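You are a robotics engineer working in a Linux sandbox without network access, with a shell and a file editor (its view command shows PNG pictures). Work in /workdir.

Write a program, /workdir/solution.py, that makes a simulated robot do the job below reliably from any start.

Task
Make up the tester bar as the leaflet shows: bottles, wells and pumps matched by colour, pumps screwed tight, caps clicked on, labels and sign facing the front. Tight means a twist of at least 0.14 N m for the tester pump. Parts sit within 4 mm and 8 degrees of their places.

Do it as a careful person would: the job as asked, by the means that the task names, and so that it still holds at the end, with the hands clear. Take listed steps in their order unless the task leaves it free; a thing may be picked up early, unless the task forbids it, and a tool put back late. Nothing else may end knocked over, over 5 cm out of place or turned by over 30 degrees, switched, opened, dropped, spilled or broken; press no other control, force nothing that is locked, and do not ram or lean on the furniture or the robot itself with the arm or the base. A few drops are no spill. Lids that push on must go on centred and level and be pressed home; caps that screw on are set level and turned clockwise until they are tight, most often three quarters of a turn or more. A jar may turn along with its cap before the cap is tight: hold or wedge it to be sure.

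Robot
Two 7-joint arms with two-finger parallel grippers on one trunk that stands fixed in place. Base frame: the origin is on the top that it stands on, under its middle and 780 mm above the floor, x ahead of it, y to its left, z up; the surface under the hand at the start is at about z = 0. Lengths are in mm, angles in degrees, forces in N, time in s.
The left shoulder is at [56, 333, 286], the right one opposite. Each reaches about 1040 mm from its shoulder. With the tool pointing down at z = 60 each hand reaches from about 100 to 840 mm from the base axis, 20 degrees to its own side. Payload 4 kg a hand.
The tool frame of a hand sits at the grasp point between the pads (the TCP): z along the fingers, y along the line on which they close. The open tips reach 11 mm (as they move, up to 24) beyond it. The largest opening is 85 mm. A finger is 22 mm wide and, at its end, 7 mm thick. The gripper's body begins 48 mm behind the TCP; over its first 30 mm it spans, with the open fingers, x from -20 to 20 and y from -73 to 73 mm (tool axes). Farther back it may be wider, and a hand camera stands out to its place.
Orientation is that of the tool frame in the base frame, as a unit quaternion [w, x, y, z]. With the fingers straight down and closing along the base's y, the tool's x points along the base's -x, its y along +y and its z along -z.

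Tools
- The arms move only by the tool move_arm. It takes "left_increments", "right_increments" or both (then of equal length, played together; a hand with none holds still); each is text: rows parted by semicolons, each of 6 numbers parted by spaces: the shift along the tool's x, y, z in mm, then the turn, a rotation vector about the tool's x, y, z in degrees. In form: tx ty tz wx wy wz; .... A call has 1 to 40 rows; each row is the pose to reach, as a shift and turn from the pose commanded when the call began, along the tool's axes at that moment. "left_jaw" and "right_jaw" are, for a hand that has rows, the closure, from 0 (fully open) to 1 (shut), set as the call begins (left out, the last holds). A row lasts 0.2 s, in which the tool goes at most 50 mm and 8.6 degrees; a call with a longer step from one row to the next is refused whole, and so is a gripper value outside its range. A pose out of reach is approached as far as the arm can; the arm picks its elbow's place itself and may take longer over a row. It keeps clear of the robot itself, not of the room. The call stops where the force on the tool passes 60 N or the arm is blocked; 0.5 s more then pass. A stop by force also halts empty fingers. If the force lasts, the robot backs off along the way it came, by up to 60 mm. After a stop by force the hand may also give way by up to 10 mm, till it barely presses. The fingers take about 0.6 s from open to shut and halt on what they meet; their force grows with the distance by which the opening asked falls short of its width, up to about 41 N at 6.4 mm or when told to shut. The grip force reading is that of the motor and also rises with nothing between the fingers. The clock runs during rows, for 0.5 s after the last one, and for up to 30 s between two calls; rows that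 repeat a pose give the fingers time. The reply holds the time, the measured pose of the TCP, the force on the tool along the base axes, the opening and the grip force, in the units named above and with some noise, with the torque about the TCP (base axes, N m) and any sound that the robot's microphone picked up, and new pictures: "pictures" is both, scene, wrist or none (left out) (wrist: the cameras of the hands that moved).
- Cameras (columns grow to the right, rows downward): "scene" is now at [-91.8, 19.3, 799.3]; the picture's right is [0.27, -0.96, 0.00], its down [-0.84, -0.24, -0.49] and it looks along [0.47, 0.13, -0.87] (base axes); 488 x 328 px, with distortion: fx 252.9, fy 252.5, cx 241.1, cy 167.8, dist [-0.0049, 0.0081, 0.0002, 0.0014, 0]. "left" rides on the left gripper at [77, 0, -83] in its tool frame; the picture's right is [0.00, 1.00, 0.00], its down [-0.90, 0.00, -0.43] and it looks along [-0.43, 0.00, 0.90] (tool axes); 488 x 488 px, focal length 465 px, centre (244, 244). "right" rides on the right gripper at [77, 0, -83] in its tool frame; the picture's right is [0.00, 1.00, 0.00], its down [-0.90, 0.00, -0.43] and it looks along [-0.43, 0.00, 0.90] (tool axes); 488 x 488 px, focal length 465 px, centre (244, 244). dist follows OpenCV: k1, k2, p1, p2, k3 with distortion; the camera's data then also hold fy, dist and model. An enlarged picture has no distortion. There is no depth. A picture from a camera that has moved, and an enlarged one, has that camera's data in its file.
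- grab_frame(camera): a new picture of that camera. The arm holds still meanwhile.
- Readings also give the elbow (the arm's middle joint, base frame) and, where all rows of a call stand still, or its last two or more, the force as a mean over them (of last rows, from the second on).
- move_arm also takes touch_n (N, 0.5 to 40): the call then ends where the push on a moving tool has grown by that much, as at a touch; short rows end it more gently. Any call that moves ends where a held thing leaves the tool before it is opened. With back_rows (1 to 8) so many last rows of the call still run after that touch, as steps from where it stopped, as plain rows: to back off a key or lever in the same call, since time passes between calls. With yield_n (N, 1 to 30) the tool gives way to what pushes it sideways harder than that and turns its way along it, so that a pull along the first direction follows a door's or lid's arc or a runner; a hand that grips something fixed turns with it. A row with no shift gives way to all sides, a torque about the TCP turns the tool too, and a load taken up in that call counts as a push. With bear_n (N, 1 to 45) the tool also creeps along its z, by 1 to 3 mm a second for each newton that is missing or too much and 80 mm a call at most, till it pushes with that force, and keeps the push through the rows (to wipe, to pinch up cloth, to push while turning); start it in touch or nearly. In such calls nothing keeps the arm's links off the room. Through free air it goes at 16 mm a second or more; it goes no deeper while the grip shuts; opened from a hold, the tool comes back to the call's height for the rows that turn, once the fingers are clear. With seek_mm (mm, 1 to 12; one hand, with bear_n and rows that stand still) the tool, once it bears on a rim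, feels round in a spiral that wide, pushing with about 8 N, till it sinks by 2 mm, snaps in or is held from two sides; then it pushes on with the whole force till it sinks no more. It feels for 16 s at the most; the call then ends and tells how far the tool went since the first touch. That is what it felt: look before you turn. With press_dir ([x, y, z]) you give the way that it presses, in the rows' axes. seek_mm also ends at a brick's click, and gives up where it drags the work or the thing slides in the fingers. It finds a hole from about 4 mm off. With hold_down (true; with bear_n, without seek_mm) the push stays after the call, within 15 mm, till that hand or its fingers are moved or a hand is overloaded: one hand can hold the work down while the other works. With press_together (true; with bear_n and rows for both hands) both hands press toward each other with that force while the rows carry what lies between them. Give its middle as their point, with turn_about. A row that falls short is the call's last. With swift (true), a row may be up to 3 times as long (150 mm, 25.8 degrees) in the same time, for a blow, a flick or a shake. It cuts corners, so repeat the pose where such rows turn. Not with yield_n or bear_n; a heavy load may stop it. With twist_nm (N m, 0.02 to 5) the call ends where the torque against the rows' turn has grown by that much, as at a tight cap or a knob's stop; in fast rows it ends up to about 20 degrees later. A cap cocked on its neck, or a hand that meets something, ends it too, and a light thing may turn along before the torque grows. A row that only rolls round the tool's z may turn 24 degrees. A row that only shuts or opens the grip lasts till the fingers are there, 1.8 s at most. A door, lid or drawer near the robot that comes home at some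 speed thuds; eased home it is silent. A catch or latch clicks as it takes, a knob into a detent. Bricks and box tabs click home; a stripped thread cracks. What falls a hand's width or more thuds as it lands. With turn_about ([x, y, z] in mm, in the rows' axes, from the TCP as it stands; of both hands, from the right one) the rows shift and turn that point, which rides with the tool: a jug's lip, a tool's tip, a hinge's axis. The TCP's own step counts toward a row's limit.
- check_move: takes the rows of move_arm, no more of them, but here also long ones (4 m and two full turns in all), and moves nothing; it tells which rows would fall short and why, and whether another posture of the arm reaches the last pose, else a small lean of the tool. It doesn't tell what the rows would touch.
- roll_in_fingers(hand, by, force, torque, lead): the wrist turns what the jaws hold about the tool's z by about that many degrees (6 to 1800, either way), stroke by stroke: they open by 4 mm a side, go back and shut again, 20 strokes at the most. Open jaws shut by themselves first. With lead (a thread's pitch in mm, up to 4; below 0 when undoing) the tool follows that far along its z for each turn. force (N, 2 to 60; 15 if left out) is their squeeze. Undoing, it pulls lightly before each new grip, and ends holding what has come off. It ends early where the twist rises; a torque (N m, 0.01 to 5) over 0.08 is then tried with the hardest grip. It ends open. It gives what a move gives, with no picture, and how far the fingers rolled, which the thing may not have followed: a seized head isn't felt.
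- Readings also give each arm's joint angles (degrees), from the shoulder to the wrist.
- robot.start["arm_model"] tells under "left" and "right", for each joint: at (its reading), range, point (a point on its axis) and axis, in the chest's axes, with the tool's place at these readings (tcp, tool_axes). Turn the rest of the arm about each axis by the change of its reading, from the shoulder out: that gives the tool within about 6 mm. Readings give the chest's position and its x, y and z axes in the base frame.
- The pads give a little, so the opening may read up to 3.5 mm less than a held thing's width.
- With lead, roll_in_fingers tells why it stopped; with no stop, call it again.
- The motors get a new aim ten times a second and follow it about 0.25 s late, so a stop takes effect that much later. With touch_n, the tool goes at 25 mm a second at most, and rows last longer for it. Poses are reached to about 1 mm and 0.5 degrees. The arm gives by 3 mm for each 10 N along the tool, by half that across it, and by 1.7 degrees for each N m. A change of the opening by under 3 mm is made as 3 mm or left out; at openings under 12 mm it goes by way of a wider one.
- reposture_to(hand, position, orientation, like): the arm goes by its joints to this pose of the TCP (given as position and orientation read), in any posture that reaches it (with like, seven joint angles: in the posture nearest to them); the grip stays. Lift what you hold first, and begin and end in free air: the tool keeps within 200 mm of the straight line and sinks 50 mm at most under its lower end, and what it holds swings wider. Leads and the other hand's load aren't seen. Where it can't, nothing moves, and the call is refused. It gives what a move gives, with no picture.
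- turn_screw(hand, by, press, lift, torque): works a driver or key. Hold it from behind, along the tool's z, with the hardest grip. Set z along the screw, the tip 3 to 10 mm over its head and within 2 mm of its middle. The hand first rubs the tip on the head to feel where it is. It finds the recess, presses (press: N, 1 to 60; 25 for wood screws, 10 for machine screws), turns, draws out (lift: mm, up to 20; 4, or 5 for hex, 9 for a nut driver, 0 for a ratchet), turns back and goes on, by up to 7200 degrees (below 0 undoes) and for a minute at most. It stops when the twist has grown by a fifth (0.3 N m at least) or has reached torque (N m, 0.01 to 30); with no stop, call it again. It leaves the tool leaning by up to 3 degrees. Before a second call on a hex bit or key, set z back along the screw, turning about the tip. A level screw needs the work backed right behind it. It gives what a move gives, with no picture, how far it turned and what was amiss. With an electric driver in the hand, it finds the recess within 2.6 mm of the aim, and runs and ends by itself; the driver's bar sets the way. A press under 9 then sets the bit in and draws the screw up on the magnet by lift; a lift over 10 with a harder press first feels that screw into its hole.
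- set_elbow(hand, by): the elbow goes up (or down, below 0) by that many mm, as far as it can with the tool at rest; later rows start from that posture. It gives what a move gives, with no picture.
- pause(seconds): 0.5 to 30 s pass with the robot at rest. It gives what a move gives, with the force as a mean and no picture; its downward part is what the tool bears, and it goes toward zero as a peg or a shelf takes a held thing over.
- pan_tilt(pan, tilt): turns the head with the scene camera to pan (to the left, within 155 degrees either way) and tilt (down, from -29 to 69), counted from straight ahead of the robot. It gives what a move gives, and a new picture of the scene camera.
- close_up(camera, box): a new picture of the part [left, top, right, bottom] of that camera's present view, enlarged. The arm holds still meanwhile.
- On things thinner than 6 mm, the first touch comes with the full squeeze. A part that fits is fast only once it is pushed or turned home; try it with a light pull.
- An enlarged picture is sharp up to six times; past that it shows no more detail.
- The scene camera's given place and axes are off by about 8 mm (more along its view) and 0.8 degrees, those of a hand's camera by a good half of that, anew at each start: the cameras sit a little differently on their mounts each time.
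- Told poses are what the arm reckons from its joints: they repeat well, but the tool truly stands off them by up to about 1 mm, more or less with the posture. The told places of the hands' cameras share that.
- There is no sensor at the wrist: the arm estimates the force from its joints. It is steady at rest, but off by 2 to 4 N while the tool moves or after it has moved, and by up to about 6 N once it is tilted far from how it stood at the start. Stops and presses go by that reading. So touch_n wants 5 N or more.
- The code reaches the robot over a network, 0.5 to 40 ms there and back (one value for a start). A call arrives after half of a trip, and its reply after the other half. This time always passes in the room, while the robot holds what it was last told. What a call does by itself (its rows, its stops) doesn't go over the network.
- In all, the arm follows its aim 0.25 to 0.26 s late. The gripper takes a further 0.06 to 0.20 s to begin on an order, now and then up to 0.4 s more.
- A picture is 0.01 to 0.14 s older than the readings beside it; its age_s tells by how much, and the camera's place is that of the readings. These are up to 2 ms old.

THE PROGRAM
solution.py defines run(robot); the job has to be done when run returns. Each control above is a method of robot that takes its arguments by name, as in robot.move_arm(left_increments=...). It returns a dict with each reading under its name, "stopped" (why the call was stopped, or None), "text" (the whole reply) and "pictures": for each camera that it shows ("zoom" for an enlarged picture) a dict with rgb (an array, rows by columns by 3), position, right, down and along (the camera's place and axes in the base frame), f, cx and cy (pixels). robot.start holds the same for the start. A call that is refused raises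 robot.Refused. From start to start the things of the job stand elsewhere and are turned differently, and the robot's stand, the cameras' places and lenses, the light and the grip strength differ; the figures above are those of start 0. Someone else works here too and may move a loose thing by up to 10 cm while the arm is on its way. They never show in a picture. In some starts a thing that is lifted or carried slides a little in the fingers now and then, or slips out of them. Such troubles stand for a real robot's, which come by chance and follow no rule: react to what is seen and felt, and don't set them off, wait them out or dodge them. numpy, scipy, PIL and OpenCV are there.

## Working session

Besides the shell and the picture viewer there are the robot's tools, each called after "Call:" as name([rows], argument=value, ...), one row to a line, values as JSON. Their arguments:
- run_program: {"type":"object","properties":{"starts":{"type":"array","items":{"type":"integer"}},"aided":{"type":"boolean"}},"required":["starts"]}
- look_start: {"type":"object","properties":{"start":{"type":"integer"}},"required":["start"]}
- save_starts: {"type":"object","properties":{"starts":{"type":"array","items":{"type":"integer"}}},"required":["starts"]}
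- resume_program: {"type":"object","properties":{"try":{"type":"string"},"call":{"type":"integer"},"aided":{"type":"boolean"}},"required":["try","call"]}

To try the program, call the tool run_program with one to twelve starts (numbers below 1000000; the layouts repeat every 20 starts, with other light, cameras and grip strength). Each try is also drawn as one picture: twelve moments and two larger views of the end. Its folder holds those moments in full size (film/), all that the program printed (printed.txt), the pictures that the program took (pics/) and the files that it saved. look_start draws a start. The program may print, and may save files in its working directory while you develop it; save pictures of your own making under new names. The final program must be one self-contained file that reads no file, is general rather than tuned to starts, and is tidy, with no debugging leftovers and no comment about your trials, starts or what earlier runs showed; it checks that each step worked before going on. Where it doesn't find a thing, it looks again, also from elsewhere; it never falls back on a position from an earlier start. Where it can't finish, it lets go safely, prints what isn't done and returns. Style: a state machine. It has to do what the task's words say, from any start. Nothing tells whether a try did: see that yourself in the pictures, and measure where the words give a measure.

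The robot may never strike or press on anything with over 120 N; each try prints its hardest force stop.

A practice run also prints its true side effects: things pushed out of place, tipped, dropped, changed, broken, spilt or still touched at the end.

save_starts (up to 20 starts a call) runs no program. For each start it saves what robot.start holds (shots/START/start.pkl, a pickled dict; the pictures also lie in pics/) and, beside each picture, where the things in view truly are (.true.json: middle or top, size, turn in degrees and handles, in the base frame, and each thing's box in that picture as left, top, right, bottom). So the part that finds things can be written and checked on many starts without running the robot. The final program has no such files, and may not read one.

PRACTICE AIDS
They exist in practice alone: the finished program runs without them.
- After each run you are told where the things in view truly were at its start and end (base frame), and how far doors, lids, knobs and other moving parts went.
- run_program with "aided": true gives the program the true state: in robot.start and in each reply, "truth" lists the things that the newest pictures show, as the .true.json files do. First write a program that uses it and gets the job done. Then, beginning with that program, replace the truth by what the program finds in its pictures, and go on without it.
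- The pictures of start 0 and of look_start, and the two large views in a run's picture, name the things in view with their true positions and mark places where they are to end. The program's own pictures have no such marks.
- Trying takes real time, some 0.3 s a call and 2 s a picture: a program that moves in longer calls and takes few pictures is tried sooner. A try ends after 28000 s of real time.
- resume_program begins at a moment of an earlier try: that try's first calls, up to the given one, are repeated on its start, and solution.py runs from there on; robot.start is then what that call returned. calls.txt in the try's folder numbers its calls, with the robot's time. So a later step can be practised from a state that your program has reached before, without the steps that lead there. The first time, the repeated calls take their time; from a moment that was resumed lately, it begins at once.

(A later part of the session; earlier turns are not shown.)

```bash
cd /workdir && wc -l src/*.py && cat build.sh && sed -n 1,420p src/p7_job.py
```

```text
   108 src/p1_geometry.py
   246 src/p2_arm.py
   186 src/p3_shapes.py
   327 src/p4_vision.py
   339 src/p5_world.py
   226 src/p6_plan.py
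   754 src/p7_job.py
  2186 total
#!/bin/bash
# build.sh [dev | drop "SETTINGS"]
cd /workdir
if [ "$1" = dev ]; then cat src/p*.py dev/wrap.py > solution.py
elif [ "$1" = drop ]; then (cat src/p*.py dev/wrap.py; echo "SEED = 0; ONLY = None; CHANCE = 1"; echo "$2"; cat dev/drop.py) > solution.py
else cat src/p*.py > solution.py; fi
python3 -m py_compile solution.py && wc -l solution.py


# ---------------------------------------------------------------- the job

class State(enum.Enum):
    START = enum.auto()
    SURVEY = enum.auto()
    CHOOSE = enum.auto()
    PICK = enum.auto()
    CARRY = enum.auto()
    HAND_OVER = enum.auto()
    SEAT = enum.auto()
    RELEASE = enum.auto()
    SCREW = enum.auto()
    PRESS = enum.auto()
    CHECK = enum.auto()
    RECOVER = enum.auto()
    REVIEW = enum.auto()
    FINISH = enum.auto()
    END = enum.auto()


@dataclass(eq=False)
class Task:
    """One part to be put in its place on the bar; `well` is None for the sign."""
    kind: Kind
    well: int = None
    part: Part = None      # once it is in its place
    clicked: bool = False
    done: bool = False
    setbacks: int = 0      # troubles, and stops on the way


BAR_SPOTS = ((290, 230), (290, 0), (290, 450), (430, 230), (290, -230))
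PART_SPOTS = ((320, -210), (320, 550), (250, 30), (220, 290), (250, -450), (200, 750), (470, -50), (80, 100), (80, -130),
              (470, -400), (470, 700))
POKES = ((0, 0), (1, 0), (-1, 0), (0.5, 0.8), (-0.5, -0.8), (-0.5, 0.8), (0.5, -0.8), (2, 0), (-2, 0))
WIDE_POKES = ((3, 0), (-3, 0), (1.5, 0.8), (-1.5, -0.8), (-1.5, 0.8), (1.5, -0.8), (0, 1.7), (0, -1.7), (4, 0), (-4, 0))
SLOT_POKES = ((0, 0), (0, 3.4), (0, 0), (0, -3.4), (0, 0), (0, 1.7), (0, -1.7), (2.5, 0), (-2.5, 0))
NUDGES = ((0, 0, 0), (0, 20, 0), (0, -20, 0), (15, 0, 0), (-15, 0, 0), (0, 0, 30), (0, 0, -30))
MOST_SETBACKS, MOST_TROUBLES = 12, 60
TOUCH = 7.0
TIGHT_TWIST = 0.28


class Job:
    def __init__(self, robot):
        self.robot = robot
        self.arms = [Arm(robot, 'right'), Arm(robot, 'left')]
        self.arm = self.arms[1]
        self.world = World(self.arms)
        self.bars = {}
        self.tasks = [Task(kind, well) for kind in STEPS[:3] for well in range(4)] + [Task(SIGNS)]
        self.unreviewed = [task for task in self.tasks if task.kind in (CAPS, SIGNS)]
        self.task = self.part = self.plan = None
        self.holding = self.shaken = False
        self.failures, self.offsets, self.troubles, self.seatings = [], {}, 0, 0

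    def run(self):
        state = State.START
        while state is not State.END:
            try:
                state = getattr(self, state.name.lower())()
            except (Trouble, self.robot.Refused) as trouble:
                print('%s: %s' % (state.name.lower(), trouble))
                self.troubles += 1
                state = State.END if state is State.FINISH else State.FINISH if self.troubles > MOST_TROUBLES else State.RECOVER
        missing = [self.name(task) for task in self.tasks if not task.done]
        print('Not done: ' + ', '.join(missing) if missing else 'The tester bar is made up.')

    # ---- helpers

    def name(self, task):
        colours = self.world.colours
        return task.kind.name if task.well is None else '%s of the %s well' % (
            task.kind.name, colours[task.well] if colours else 'number %d' % (task.well + 1))

    def planner(self, part=None, hollow=False):
        return Planner(self.world, self.arm, part, self.failures, hollow)

    def below(self, task):
        """The tasks at the same well that come before a task."""
        return [other for other in self.tasks[:self.tasks.index(task)] if other.well == task.well]

    def goal(self, task):
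        bar = self.bars.get(self.arm, self.world.bar)
        if task.kind is SIGNS:
            return bar @ shift(SLOT_AHEAD)
        if task.kind is BOTTLES:
            return bar @ well_place(task.well)
        return shift(*self.below(task)[-1].part.pose[:2, 3], bar[2, 3] + task.kind.seat)

    def idle(self, arm):
        return self.arms[arm is self.arms[0]]

    def travel(self, goal, arm=None):
        """Moves a hand to a pose; with a load it goes slowly and stays low over the counter."""
        arm, world = arm or self.arm, self.world
        carried = self.part if self.holding and arm is self.arm else None
        obstacles = Obstacles(world.blocks(carried) + world.clutter + world.margins() + hand_blocks(self.idle(arm).pose))
        balls = hand_balls(arm.opening)
        if not carried:
            return arm.travel(goal, obstacles, balls)
        load = np.c_[apply(inverse(self.plan.hold), carried.shape.balls[:, :3]), carried.shape.balls[:, 3] + 3]
        sunk = load - np.r_[goal[2, :3] * (carried.kind.slide - WIDE_BERTH - 4), 0]
        balls = np.vstack([balls, load, sunk])
        lanes = [world.lane(arm.pose[:3, 3], goal[:3, 3], ahead) for ahead in (SLOT_AHEAD, 0)[carried.kind is BOTTLES:]]
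        way = next(filter(None, (arm.low_way(goal, lane, obstacles, balls) for lane in lanes)), None)
        self.probe('way', top=way and round(max(pose[2, 3] for pose in way)))
        if way:
            arm.go(way[0], pace=25)
            arm.go(*way, pace=25)
        else:
            arm.travel(arm.way_out(goal, obstacles, balls)[-1], obstacles, balls)
        self.lower(goal)

    def lower(self, goal):
        """Brings a load down the last stretch by touch, for it may hang lower than is known."""
        for _ in range(2):
            if not self.arm.move(goal, pace=5, rest=1, touch_n=TOUCH)['stopped'] or difference(self.arm.pose, goal)[0] < 12:
                return
            self.must_hold()
            self.arm.move(raised(self.arm.pose, 6), rest=1)
        raise Trouble('the %s met something on its way down' % self.part)

    def park(self, arm):
        if difference(arm.pose, arm.parking)[0] > 30:
            self.travel(arm.parking, arm)

    def use(self, arm):
        """One arm works at a time, while the other waits at its own side."""
        self.park(self.idle(arm))
        self.arm = arm

    def picture(self):
        self.arm.move(self.arm.pose, rest=0)
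        return View(self.arm, self.robot.grab_frame(camera=self.arm.side)['pictures'][self.arm.side])

    def look_from(self, options):
        """A view from the best of (penalty, arm, pose)."""
        arm, pose = self.planner().best_pose(options, FULL_OPENING)
        self.use(arm)
        self.travel(pose)
        if arm.opening < 80:
            arm.set_opening(FULL_OPENING)
        return self.picture()

    def look_at(self, point, distance, slope=0.0, sides=ALL_ROUND, arms=None):
        """A view of a point from one of some sides, which may be given with penalties."""
        options = []
        for arm, side, nearer in itertools.product(arms or self.arms, sides, (0, 50)):
            pose = arm.view_pose(point, side, distance - nearer, slope)
            angles = arm.angles_for(pose)
            if angles is not None:
                penalty = sides[side] if isinstance(sides, dict) else 0.0
                options.append((penalty + nearer / 5 + abs(angles - arm.angles).sum() / 100, arm, pose))
        if not options:
            raise Trouble('no camera gets there')
        return self.look_from(options)

    def look_twice(self, point, arms=None):
        first = self.look_at(point, 480, arms=arms)
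        return first, self.look_at(point, 440, 20, arms=[self.arm])

    def look_under_rack(self, point):
        """Two views of a point under the rack's plate, from its front and from low down."""
        front = heading(self.world.rack[:2, 0])
        first = self.look_at(point, 300, 45, {front + side: abs(side - 15) / 2 for side in range(0, 31, 10)})
        return first, self.look_at(point, 300, 45, {front - side: abs(side - 15) / 2 for side in range(0, 31, 10)})

    def calibrate(self):
        """Finds the bar with the working arm's camera, and from views of it how that camera sits on its hand."""
        arm, world = self.arm, self.world
        for spot in BAR_SPOTS if world.bar is None else [world.bar[:2, 3] + [20, 0]] * 2:
            try:
                overview = self.look_at((*spot, 0), 530, arms=[arm])
            except Trouble:
                continue
            balance_white(overview)
            bar = find_bar(overview)
            if bar is not None:
                break
        else:
            raise Trouble('the tester bar is not in sight')
        world.bar = bar if world.bar is None else world.bar
        rim = shift(*apply(bar @ well_place(3), [0, 0, WELL_DEPTH]))
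        outward = heading(rim[:2, 3] - arm.shoulder[:2])
        views = [overview]
        for side, lean, distance in ((90, 0, 80), (90, 25, 110), (-90, -25, 110), (-90, 0, 80)):
            options = [(abs(extra) / 5 + farther / 5, arm, rim @ downward(outward + side + extra, lean) @ shift(z=-distance - farther))
                       for extra in (0, -25, 25, -50, 50) for farther in (0, 30, 60, 100)]
            views.append(self.look_from(options))
        quality, bar, arm.mount = fit_mount(bar, views)
        if quality < SURE:
            raise Trouble('the views of the bar disagree')
        world.bar = self.bars[arm] = bar
        world.colours = well_colours(overview, bar)
        return overview

    def search(self, parts):
        """Looks for parts where they were last seen, under the rack, and then all over the counter, until they are found."""
        near = [part.middle[:2] for part in parts if part.pose is None and part.former is not None]
        spots = sorted(PART_SPOTS, key=lambda spot: np.linalg.norm(spot - near[0])) if near else PART_SPOTS
        looks = [(self.look_twice, (*spot, 20)) for spot in near + list(spots)]
        if self.world.rack is not None:
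            close = any(self.world.by_rack((*spot, 20), 160) for spot in near)
            looks.insert(len(near) if close else len(looks), (self.look_under_rack, apply(self.world.rack, [40, 0, 20 - RACK])))
        for look, point in looks:
            if all(part.pose is not None for part in parts):
                return
            try:
                views = look(point)
            except Trouble:
                continue
            self.recheck(views[0])
            missing = [part for part in self.world.parts if part.pose is None]
            self.world.identify([views])
            for part in missing:
                if part.pose is not None:
                    self.examine(part)
        for part in parts:
            part.searches += part.pose is None

    def examine(self, part):
        """Looks closely from two more sides at a part that has turned up, for it may lean on something."""
        with contextlib.suppress(Trouble):
            if self.world.by_rack(part.middle, 20):
                part.views += self.look_under_rack(part.middle)
            while len(part.views) < 4:
                taken = [heading(view.camera[:3, 3] - part.middle) for view in part.views[1:]]
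                sides = {side: 20 - min(abs(wrap(side - other)) for other in taken) / 6 for side in ALL_ROUND}
                part.views.append(self.look_at(part.middle, 290, 26, sides))
        for view in part.views:
            self.world.hide_nearer(view, part.middle, [part])
        self.world.refine(part, 5)
        self.world.allow_lean(part, NUDGES[:5] if part.shape.round else NUDGES)
        self.probe('examined', part=part)
        if support(part, part.pose) < (SURE + PLAUSIBLE) / 2:
            part.pose, part.views = None, []

    def relocate_bar(self):
        """The bar stands loose: after a trouble, it may have been shifted with all that is on it."""
        world, bar = self.world, self.world.bar
        views = [self.look_at(bar[:3, 3], 450)]
        world.hide_known(views[0])
        for search in (14, 3):
            bar = fit(BAR_PIECES, bar, (bar, (8, 8, 0, 0, 0, 2)), views, 2.0, search)
        before, after = (np.mean([merit(views[0], shape, paint, pose @ place) for shape, paint, place in BAR_PIECES[:2]])
                         for pose in (self.bars[self.arm], bar))
        distance, angle = difference(self.bars[self.arm], bar)
        self.probe('bar', before=round(before, 2), after=round(after, 2), distance=round(distance, 1), angle=round(angle, 2))
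        if distance + 2 * angle > 4 and after > max(before + 0.1, PLAUSIBLE):
            moved = bar @ inverse(self.bars[self.arm])
            world.bar, self.bars = moved @ world.bar, {arm: moved @ pose for arm, pose in self.bars.items()}
            for part in world.known():
                part.pose = part.pose if part.loose else moved @ part.pose

    def recheck(self, view):
        """Brings the loose parts in a view up to date; tells which of them it has judged."""
        judged = [part for part in self.world.known() if part.loose and self.world.in_sight(part, view)]
        for part in judged:
            if not self.world.confirm(part, view):
                part.lose()
        return judged

    def look_over(self, parts):
        """Looks afresh at the loose parts of a step, seeks those that have gone, and makes out how each is turned."""
        unseen = [part for part in parts if part.pose is not None]
        while unseen:
            group = [part.middle for part in unseen if np.linalg.norm(part.middle - unseen[0].middle) < 160]
            judged = self.recheck(self.look_at(np.mean(group, 0), 380))
            unseen = [part for part in unseen[1:] if part not in judged]
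        at_hand = any(part.pose is not None for part in parts)
        self.search([part for part in parts if not (part.searches and at_hand)])
        for part in parts:
            if part.pose is not None and not part.oriented and not self.world.by_rack(part.middle):
                self.orient(part)

    def easiest(self, pairs):
        """Of some (task, part), the one with the best plan: (plan, task, part), or None."""
        options = []
        for stops in range(3):
            plans = [(self.planner(part).route(self.goal(task), stops), task, part) for task, part in pairs]
            options += [option for option in plans if option[0]]
            if any(plan.cost < 50 * (stops + 1) for plan, _, _ in options):
                break
        for task, part in [] if options else pairs:
            planner = self.planner(part)
            plan = (part.kind is SIGNS and planner.handing_over() or planner.freeing()
                    or self.world.by_rack(part.middle, 40) and self.planner(part, hollow=True).reaching_in())
            options += [(plan, task, part)] if plan else []
        return min(options, key=lambda option: option[0].cost + 10 * self.wells_beyond(*option[1:]), default=None)

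    def wells_beyond(self, task, part):
        """How many empty wells a bottle would shut off, so that others have to be carried over it."""
        side = np.sign(apply(inverse(self.world.bar), part.middle)[1])
        return sum(other.kind is task.kind is BOTTLES and not other.done and (other.well - task.well) * side < 0
                   for other in self.tasks)

    def orient(self, part):
        """Makes out a part's printed face or a cap's open end, looking at one side and, in doubt, at the other."""
        kind, evidence = part.kind, 0.0
        sides = [part.pose, part.pose @ kind.flips[0]] if kind.flips else []
        while sides and (abs(evidence) < 0.75 or kind is SIGNS):
            view = self.look_at_front(part, sides)
            if view is None:
                break
            self.world.confirm(part, view)
            eye = apply(inverse(part.pose), view.camera[:3, 3]) - part.shape.middle
            facing = (-eye[2] if kind is CAPS else eye[0]) > 0
            pose = part.pose if facing else part.pose @ kind.flips[0]
            if kind is CAPS:
                near = self.enlarged(view, pose[:3, 3], 30)
                found = hollow_evidence(near, fit(part.pieces, pose, resting_slack(CAP, pose, 1, 0), [near], 1.0))
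            else:
                found = label_evidence(view, pose) if kind is BOTTLES else print_evidence(view, pose)
            evidence += found if facing else -found
            sides = [side for side in sides if difference(side, pose)[1] > 90]
            if kind is SIGNS and found > 0:
                part.pose, evidence = pose if reads_upright(view, pose) else pose @ kind.flips[1], 1.0
                break
        if evidence < 0:
            part.pose = part.pose @ kind.flips[0]
        part.oriented = True

    def look_at_front(self, part, poses):
        """A view of the front that a part has in one of some poses, or None if no camera gets there."""
        fronts = [-pose[:3, 2] if part.kind is CAPS else pose[:3, 0] for pose in poses]
        fronts = [front for front in fronts if front[2] > -0.5]
        around = {heading(front) + extra: abs(extra) / 4 for front in fronts for extra in range(-60, 61, 15)}
        distance, slope = (240, 36) if part.kind is CAPS else (330, 30)
        for share in (1.0, 0.6) if fronts else ():
            try:
                if fronts[0][2] > 0.5:
                    return self.look_at(part.middle, distance / share)
                return self.look_at(part.middle, distance, slope * share, around)
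            except Trouble:
                continue
        return None

    def enlarged(self, view, point, half_width):
        pixel, half = view.project(point), half_width * view.scale(point)
        box = np.clip(np.r_[pixel - half, pixel + half], 0, view.rgb.shape[0]).astype(int).tolist()
        return View(self.arm, self.robot.close_up(camera=self.arm.side, box=box)['pictures']['zoom'])

    def in_fingers(self):
        return self.arm.opening > self.part.kind.shut_to + 2

    def must_hold(self):
        if not self.in_fingers():
            raise Trouble('the %s is not in the fingers' % self.part)

    def grip_in(self, view):
        """Corrects the hold by what a view shows of the part in the fingers. Tells whether it had slid."""
        part, pads = self.part, view.tool @ shift(z=14)
        part.pose = expected = view.tool @ inverse(self.plan.hold)
        if part.kind is SIGNS:  # the camera sees only its edge; how low it hangs is felt when it is put in
            return False
        view.cover([])

        def judged(slide, slack, reach):
            pose = fit(part.pieces, raised(expected, -slide), slack, [view], reach)
            return merit(view, part.shape, part.paint, pose), pose

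        firm, near = judged(0, (pads, (0.5, 0.2, 0.4, 0.1, 0.3, 0.5)), 1.5)
        slack = (pads, (2, 0.2, 2, 0.1, 3 * (part.kind is PUMPS), 0)) if part.shape.round else (np.eye(4), (0, 0, 2, 0, 0, 0))
        loose, far = max((judged(slide, slack, 2.5) for slide in np.arange(0, part.kind.slide + 1, 4)), key=lambda entry: entry[0])
        slid = loose > firm + (0.05 if self.seatings else 0.1)
        part.pose = far if slid else near if part.shape.round else expected
        self.probe('grip', expected=expected, seen=part.pose, view=view, firm=firm, loose=loose)
        self.plan.hold = inverse(part.pose) @ view.tool
        return slid

    def target_in(self, view):
        """Corrects the target by what a view shows of the place, beside the part in the fingers."""
        task, goal = self.task, self.goal(self.task)
        under = [other.part for other in self.below(task)]
        self.world.hide_nearer(view, goal[:3, 3], under)
        if under:
            pieces = [(part.shape, part.paint, inverse(goal) @ part.pose) for part in under[-1:]]
        else:
            pieces = [(shape, paint, inverse(goal) @ self.bars[self.arm] @ place) for shape, paint, place in WELL_PIECES]
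            pieces = pieces if task.kind is BOTTLES else [(SLOT, 'white', np.eye(4))]
        slack = (1.5, 1.5, 0, 0, 0, 0) if task.kind is not SIGNS else (0.5, 0.5, 0, 0, 0, 0)
        seen = fit(pieces, goal, (goal, slack), [view], 1.5, 0 if task.kind is SIGNS else 3)
        self.probe('target', goal=goal, seen=seen, view=view, pieces=pieces)
        if max(merit(view, shape, paint, seen @ place) for shape, paint, place in pieces) > PLAUSIBLE:
            self.plan.target[:3, 3] = seen[:3, 3]

    def probe(self, tag, **values):
        pass

    def let_go(self):
        arm = self.arm
        arm.set_opening(self.plan.grip.width + RELEASE_GAP)
        self.holding = False
        arm.move(raised(arm.pose, 15), pace=8)
        arm.move(arm.lifted_to(arm.pose, arm.pose[2, 3] + HOVER - 15), rest=1)

    def push(self, forces):
        """Presses down on a cap, each time harder, until it is heard to click."""
        for force in forces:
            if not self.arm.snapped:
                reply = self.arm.move(raised(self.arm.pose, -5 - 0.35 * force), pace=2, touch_n=force)
                self.probe('push', reply=reply, force=force)
        self.task.clicked = self.arm.snapped

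    def in_place(self, task, pose):
        distance, angle = difference(self.goal(task), pose)
        return distance < 5.5 and (slant(pose) if task.kind.shape.round else angle) < 6

    def verify(self, task, part, slopes):
        """Makes sure that a part is in its place, with one view after another; the slope None is the present view."""
        tips, rocking = ((0, 16, -16), 2) if part.kind is SIGNS else ((0,), 0)
        frame, spreads = resting_slack(part.shape, part.pose, 2, 0)
        slack = frame, np.add(spreads, [0, 0, 0, 0, rocking, 0])
        for slope in slopes:
            view = self.picture() if slope is None else self.look_at(part.middle, 300, slope)
            self.world.hide_nearer(view, part.middle, [part] + [other.part for other in self.below(task)])
            guesses = [fit(part.pieces, part.pose @ turn(y=tip), slack, [view], 2.0, 4.0) for tip in tips]
```

```bash
cd /workdir && sed -n 420,760p src/p7_job.py
```

```text
            guesses = [fit(part.pieces, part.pose @ turn(y=tip), slack, [view], 2.0, 4.0) for tip in tips]
            seen = max(guesses, key=lambda guess: merit(view, part.shape, part.paint, guess))
            plausible = merit(view, part.shape, part.paint, seen) > PLAUSIBLE
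            self.probe('check', part=part, seen=seen, view=view, quality=merit(view, part.shape, part.paint, seen), off=difference(self.goal(task), seen))
            if plausible and self.in_place(task, seen):
                part.pose = seen
                return
        if plausible:
            part.pose, part.loose = seen, True
        else:
            part.lose()
        raise Trouble('the %s is not in its place' % part)

    def adopt(self):
        """Counts the part as being in its place, and tells what is left to do with it."""
        self.task.part, self.part.loose = self.part, False
        if self.part.kind is PUMPS:
            return State.SCREW
        return State.PRESS if self.part.kind is CAPS and not self.task.clicked else self.complete()

    def complete(self):
        self.task.done = True
        print('%s: done' % self.name(self.task))
        return State.CHOOSE

    # ---- states

    def start(self):
        for arm in self.arms:
            arm.move(raised(arm.pose, max(380 - arm.pose[2, 3], 0)), opening=FULL_OPENING)
            angles = arm.angles_for(arm.pose)
            angles[6] = np.clip(angles[6], -150, 150)
            arm.swing_to(arm.pose_at(angles))
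        return State.SURVEY

    def survey(self):
        world, overviews, pairs = self.world, [], []
        for arm, spot in zip(self.arms, PART_SPOTS):
            self.use(arm)
            overviews.append(self.calibrate())
            pairs.append(self.look_twice((*spot, 20), [arm]))
        world.locate_leaflet(overviews + [view for pair in pairs for view in pair])
        world.identify(pairs)
        for view, _ in pairs:
            world.note_clutter(view)
        return State.CHOOSE

    def choose(self):
        """Takes up the leaflet's next step and picks a part for it: one that has strayed, or the easiest to get."""
        self.task = None
        if self.shaken:
            self.shaken = False
            self.relocate_bar()
        ready = [task for task in self.tasks if not task.done and task.setbacks < MOST_SETBACKS
                 and all(other.done for other in self.below(task))]
        if not ready:
            return State.REVIEW
        tasks = [task for task in ready if task.kind is ready[0].kind]
        self.task = tasks[0]
        for task in tasks:
            if task.part:
                self.task, self.part = task, task.part
                return State.SCREW if task.kind is PUMPS else State.PRESS
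        pairs = [(task, part) for task in tasks for part in self.world.parts if part.kind is task.kind and part.loose
                 and (part.kind in (CAPS, SIGNS) or part.colour == self.world.colours[task.well])]
        parts = list(dict.fromkeys(part for _, part in pairs))
        self.look_over(parts)
        pairs = [(task, part) for task, part in pairs if part.pose is not None]
        for task, part in pairs:
            if self.in_place(task, part.pose):
                self.task, self.part = task, part
                return self.adopt()
        pairs = [(task, part) for task, part in pairs if part.kind is not CAPS or task is tasks[0]]
        best = self.easiest([(task, part) for task, part in pairs if part.former is not None]) or self.easiest(pairs)
        if best is None:
            for task in tasks:
                task.setbacks += 3
            raise Trouble('no %s can be got for its place' % self.task.kind.name)
        self.plan, self.task, self.part = best
        return State.PICK

    def pick(self):
        part, plan = self.part, self.plan
        self.use(plan.arm)
        arm = self.arm
        self.failures.append((arm, part.pose @ plan.hold))
        self.travel(plan.short_of(part.pose @ plan.hold, HOVER))
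        arm.set_opening(plan.grip.width + plan.gap)
        before = part.pose
        if not plan.sidelong and (not self.world.confirm(part, self.picture()) or difference(before, part.pose)[1] > 15):
            self.failures.pop()
            part.lose()
            raise Trouble('the %s is no longer where it was' % part)
        tool = part.pose @ plan.hold
        arm.move(plan.short_of(tool, HOVER - 10))
        arm.move(plan.short_of(tool, 6), pace=5, touch_n=TOUCH)
        if difference(arm.pose, tool)[0] > 9.5:
            raise Trouble('the hand met something on its way to the %s' % part)
        if plan.grip.endwise and part.kind is SIGNS:  # the tips feel for the surface, and skim it as they close
            arm.move(tool @ shift(z=6), pace=2, touch_n=TOUCH)
            arm.move(arm.pose @ shift(z=finger_reach(arm.opening) - finger_reach(plan.grip.width)), rest=1)
        else:
            arm.move(tool, pace=3, rest=1)
            arm.settle(tool)
        held = inverse(arm.pose) @ part.pose
        arm.set_opening(part.kind.shut_to, yield_n=12)
        self.probe('closed', moved=as_step(inverse(tool) @ arm.pose))
        if not (self.in_fingers() if plan.sidelong else plan.grip.width - 3.8 < arm.opening < plan.grip.width + 2.5):
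            raise Trouble('the fingers did not close well on the %s' % part)
        plan.hold = inverse(shift(y=-apply(held, [0, plan.grip.along, plan.grip.height])[1]) @ held)
        self.holding, self.seatings, arm.snapped = True, 0, False
        arm.move(plan.short_of(arm.pose, HOVER if plan.sidelong else 20), pace=5)
        self.must_hold()
        return State.CARRY

    def carry(self):
        """Brings the part over its target and looks at both, the pump a second time from closer."""
        arm, plan, kind = self.arm, self.plan, self.part.kind
        if plan.taker:
            self.travel(plan.target @ plan.hold)
            self.must_hold()
            return State.HAND_OVER
        heights = [kind.entry * plan.final + 28] + [34.0] * (kind is PUMPS and plan.final)
        for height in heights:
            for _ in range(3):
                over = raised(plan.target @ plan.hold, height)
                if arm.leeway(over) < -2:
                    raise Trouble('the target is out of reach with this hold')
                if np.linalg.norm((arm.pose - over)[:2, 3]) > 20 or difference(arm.pose, over)[1] > 12:
                    self.travel(over)
                else:
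                    arm.move(over, pace=6, rest=1, touch_n=TOUCH)
                self.must_hold()
                view = self.picture()
                slid = self.grip_in(view)
                if plan.final:
                    self.target_in(view)
                if not slid:
                    break
            aim = plan.target @ plan.hold
            arm.settle(raised(aim, arm.pose[2, 3] - aim[2, 3]))
        return State.SEAT

    def hand_over(self):
        """The other hand comes in along its fingers and takes the part; the first lets go and draws back."""
        giver, taker, part = self.arm, self.plan.taker.arm, self.part
        part.pose = giver.pose @ inverse(self.plan.hold)
        tool = part.pose @ self.plan.taker.hold
        self.travel(tool @ shift(z=-HOVER - 15), taker)
        taker.set_opening(30)
        taker.move(tool, pace=5, touch_n=TOUCH)
        taken = difference(taker.pose, tool)[0] < 6 and taker.set_opening(0) and 2 < taker.opening < 7
        leaving = giver if taken else taker
        leaving.set_opening(leaving.opening + PICK_GAP)
        leaving.move(leaving.pose @ shift(z=-HOVER - 15), pace=10)
        if taken:
            self.arm, self.plan, part.oriented = taker, self.plan.taker, False
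        self.park(leaving)
        if not taken:
            raise Trouble('the %s hand did not get hold of the %s' % (taker.side, part))
        return State.CARRY

    def seat(self):
        """Lowers the part until it touches; where it catches on a rim, tries again a little to the side.

        It is in once it is near its seat, or well below a rim that it has been felt to stand on.
        """
        arm, plan, kind = self.arm, self.plan, self.part.kind
        aim = plan.target @ plan.hold
        sideways = turn(z=heading(aim[:2, 1]) + 90)
        height, highest = arm.pose[2, 3] - aim[2, 3], 0.0
        pokes = [np.array(poke) * kind.play for poke in POKES + WIDE_POKES * bool(self.seatings)]
        pokes.sort(key=lambda poke: np.linalg.norm(poke - 0.7 * plan.final * self.offsets.get((arm, kind), 0)))
        self.seatings += 1
        for poke in np.array(SLOT_POKES) if kind is SIGNS else pokes:
            goal = shift(*apply(sideways, [*poke, 0])) @ aim
            arm.settle(raised(goal, height))
            reply = arm.move(raised(goal, -25), pace=3, touch_n=TOUCH)
            self.must_hold()
            gap = arm.pose[2, 3] - aim[2, 3]
            self.probe('poke', poke=poke, gap=gap, reply=reply, goal=goal)
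            if not plan.final:
                return State.RELEASE
            if gap < kind.leftover or kind in (BOTTLES, SIGNS) and gap < highest - 0.7 * kind.entry:
                self.offsets[arm, kind] = poke
                return State.RELEASE
            highest = max(highest, gap)
            height = gap + 4 + kind.entry * (kind in (BOTTLES, SIGNS))
            arm.move(raised(goal, height), pace=8)
        if self.seatings >= (3 if kind is PUMPS else 2):
            raise Trouble('the %s does not go into its place' % self.part)
        arm.move(raised(arm.pose, 15), pace=8)
        return State.CARRY

    def release(self):
        arm, part, plan = self.arm, self.part, self.plan
        part.pose, part.views = shift(*(arm.pose @ inverse(plan.hold))[:2, 3] - plan.target[:2, 3]) @ plan.target, []
        self.failures.pop()
        if plan.final and part.kind is CAPS:
            self.push((20, 28))
        self.let_go()
        self.task.setbacks += not plan.final
        return State.CHECK if plan.final else State.CHOOSE

    def check(self):
        """Looks whether the part stands in its place, once the fingers are off it."""
        self.verify(self.task, self.part, (None, 0, 25))
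        return self.adopt()

    def screw(self):
        """Turns the pump clockwise, stroke by stroke, until the twist that it holds is well over the one asked for."""
        task, part = self.task, self.part
        seated = shift(*part.pose[:2, 3], self.goal(task)[2, 3])
        self.plan, stroke = self.planner(part).screwing(seated)
        arm, hold, width = self.plan.arm, self.plan.hold, self.plan.grip.width
        self.use(arm)
        self.failures.append((arm, seated @ hold))
        self.travel(raised(seated @ hold, HOVER))
        arm.set_opening(width + PICK_GAP)
        view = self.picture()
        view.cover([])
        part.pose = fit(part.pieces, part.pose, resting_slack(PUMP, part.pose, 2, 0), [view], 2.0, 4.0)
        seated[:2, 3] = part.pose[:2, 3]

        def tool_at(angle, turned):
            return raised(seated @ turn(z=-angle) @ hold, -min(THREAD_PITCH * turned / 360, THREAD_TRAVEL))

        turned = 360 * (seated[2, 3] - part.pose[2, 3]) / THREAD_PITCH
        arm.move(raised(tool_at(0, turned), 6), pace=5, touch_n=TOUCH)
        if arm.pose[2, 3] > tool_at(0, turned)[2, 3] + 9:
            raise Trouble('the hand met something on its way to the %s' % part)
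        for _ in range(int(1320 / stroke)):
            arm.move(tool_at(0, turned), rest=1)
            arm.settle(tool_at(0, turned))
            arm.set_opening(0)
            self.must_hold()
            start = arm.pose
            reply = arm.play([tool_at(angle, turned + angle) for angle in np.arange(6, stroke + 1, 6)], twist_nm=TIGHT_TWIST)
            tight = False
            if reply['stopped']:
                self.probe('stroke', reply=reply, turned=turned + difference(start, arm.pose)[1], twist=arm.torque[2])
                axis = shift(*seated[:3, 3])
                reply = arm.play([axis @ turn(z=-angle) @ inverse(axis) @ arm.pose for angle in np.arange(1, 11)], twist_nm=TIGHT_TWIST)
                tight = bool(reply['stopped'])
                self.probe('text', text=reply['stopped'])
            angle = difference(start, arm.pose)[1]
            turned += angle
            part.pose = raised(seated, -min(THREAD_PITCH * turned / 360, THREAD_TRAVEL))
            arm.set_opening(width + RELEASE_GAP)
            self.probe('stroke', reply=reply, turned=turned, twist=arm.torque[2])
            if tight and turned > 270:
                self.let_go()
                self.failures.pop()
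                part.pose = raised(seated, -THREAD_TRAVEL)
                return self.complete()
            arm.play([tool_at(back, turned) for back in np.linspace(angle, 0, 2 + int(angle / 8))[1:]])
        raise Trouble('the %s does not get tight' % part)

    def press(self):
        """Presses a cap home with the shut fingertips."""
        task, part = self.task, self.part
        top = shift(*part.pose[:2, 3], self.goal(task)[2, 3] + 34)
        options = [(0.4 * abs(lean), arm, top @ downward(side, lean) @ shift(-9 * np.sign(lean), 0, -finger_reach(0)))
                   for arm in self.arms for side in ALL_ROUND for lean in (0, 10, -10, 20, -20)]
        arm, tool = self.planner(part).best_pose(options, 0.0)
        self.use(arm)
        self.travel(raised(tool, 25))
        arm.set_opening(0)
        arm.snapped = False
        arm.move(raised(tool, -4), pace=3, touch_n=TOUCH)
        self.push((30, 40))
        arm.move(raised(tool, 40), pace=10)
        if not task.clicked:
            raise Trouble('the cap does not click on')
        return self.complete()

    def recover(self):
        """Frees the hand after a trouble: a part still in it is set down, one that has gone is sought again."""
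        arm, part = self.arm, self.part
        if self.task:
            self.task.setbacks += 1
            self.shaken = True
        if self.holding:
            arm.set_opening(part.kind.shut_to)
            self.holding = self.in_fingers()
            part.pose = arm.pose @ inverse(self.plan.hold)
            if self.holding:
                self.put_down()
            else:
                part.lose()
        if arm.opening < 60:
            arm.set_opening(arm.opening + 12)
        if self.world.by_rack(arm.pose[:3, 3], 15):
            arm.move(arm.pose @ shift(z=-HOVER), pace=8)
        arm.move(arm.lifted_to(arm.pose, arm.pose[2, 3] + HOVER), pace=12)
        return State.CHOOSE if len(self.bars) == 2 else State.SURVEY if self.troubles < 3 else State.FINISH

    def put_down(self):
        """Sets the part in the fingers down on the free mat, as it hangs."""
        arm, part, plan = self.arm, self.part, self.plan
        part.pose = arm.pose @ inverse(plan.hold)
        planner = self.planner(part)
        places = [(difference(pose, part.pose)[1] / 10, pose) for place in planner.resting_places() for pose in planner.spun(place)]
        places += [(30.0, place) for place in planner.places_like(part.pose)]
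        _, place = planner.placing(plan, places, HOVER)
        if place is not None:
            self.travel(raised(place @ plan.hold, 35))
            arm.move(raised(place @ plan.hold, -10), pace=4, touch_n=TOUCH)
        part.pose = arm.pose @ inverse(plan.hold)
        self.let_go()
        part.lose()

    def review(self):
        """Looks once more at the caps, which stand on all the rest, and at the sign; what has gone is put back."""
        while self.unreviewed:
            task = self.unreviewed.pop()
            if task.done:
                try:
                    self.verify(task, task.part, (None, 20, 0))
                except Trouble:
                    if task.part.loose:
                        task.part, task.done = None, False
                    raise
        return State.FINISH

    def finish(self):
        if self.holding:
            self.put_down()
        for arm in (self.arm, self.idle(self.arm)):
            self.park(arm)
        return State.END


def run(robot):
    Job(robot).run()
```

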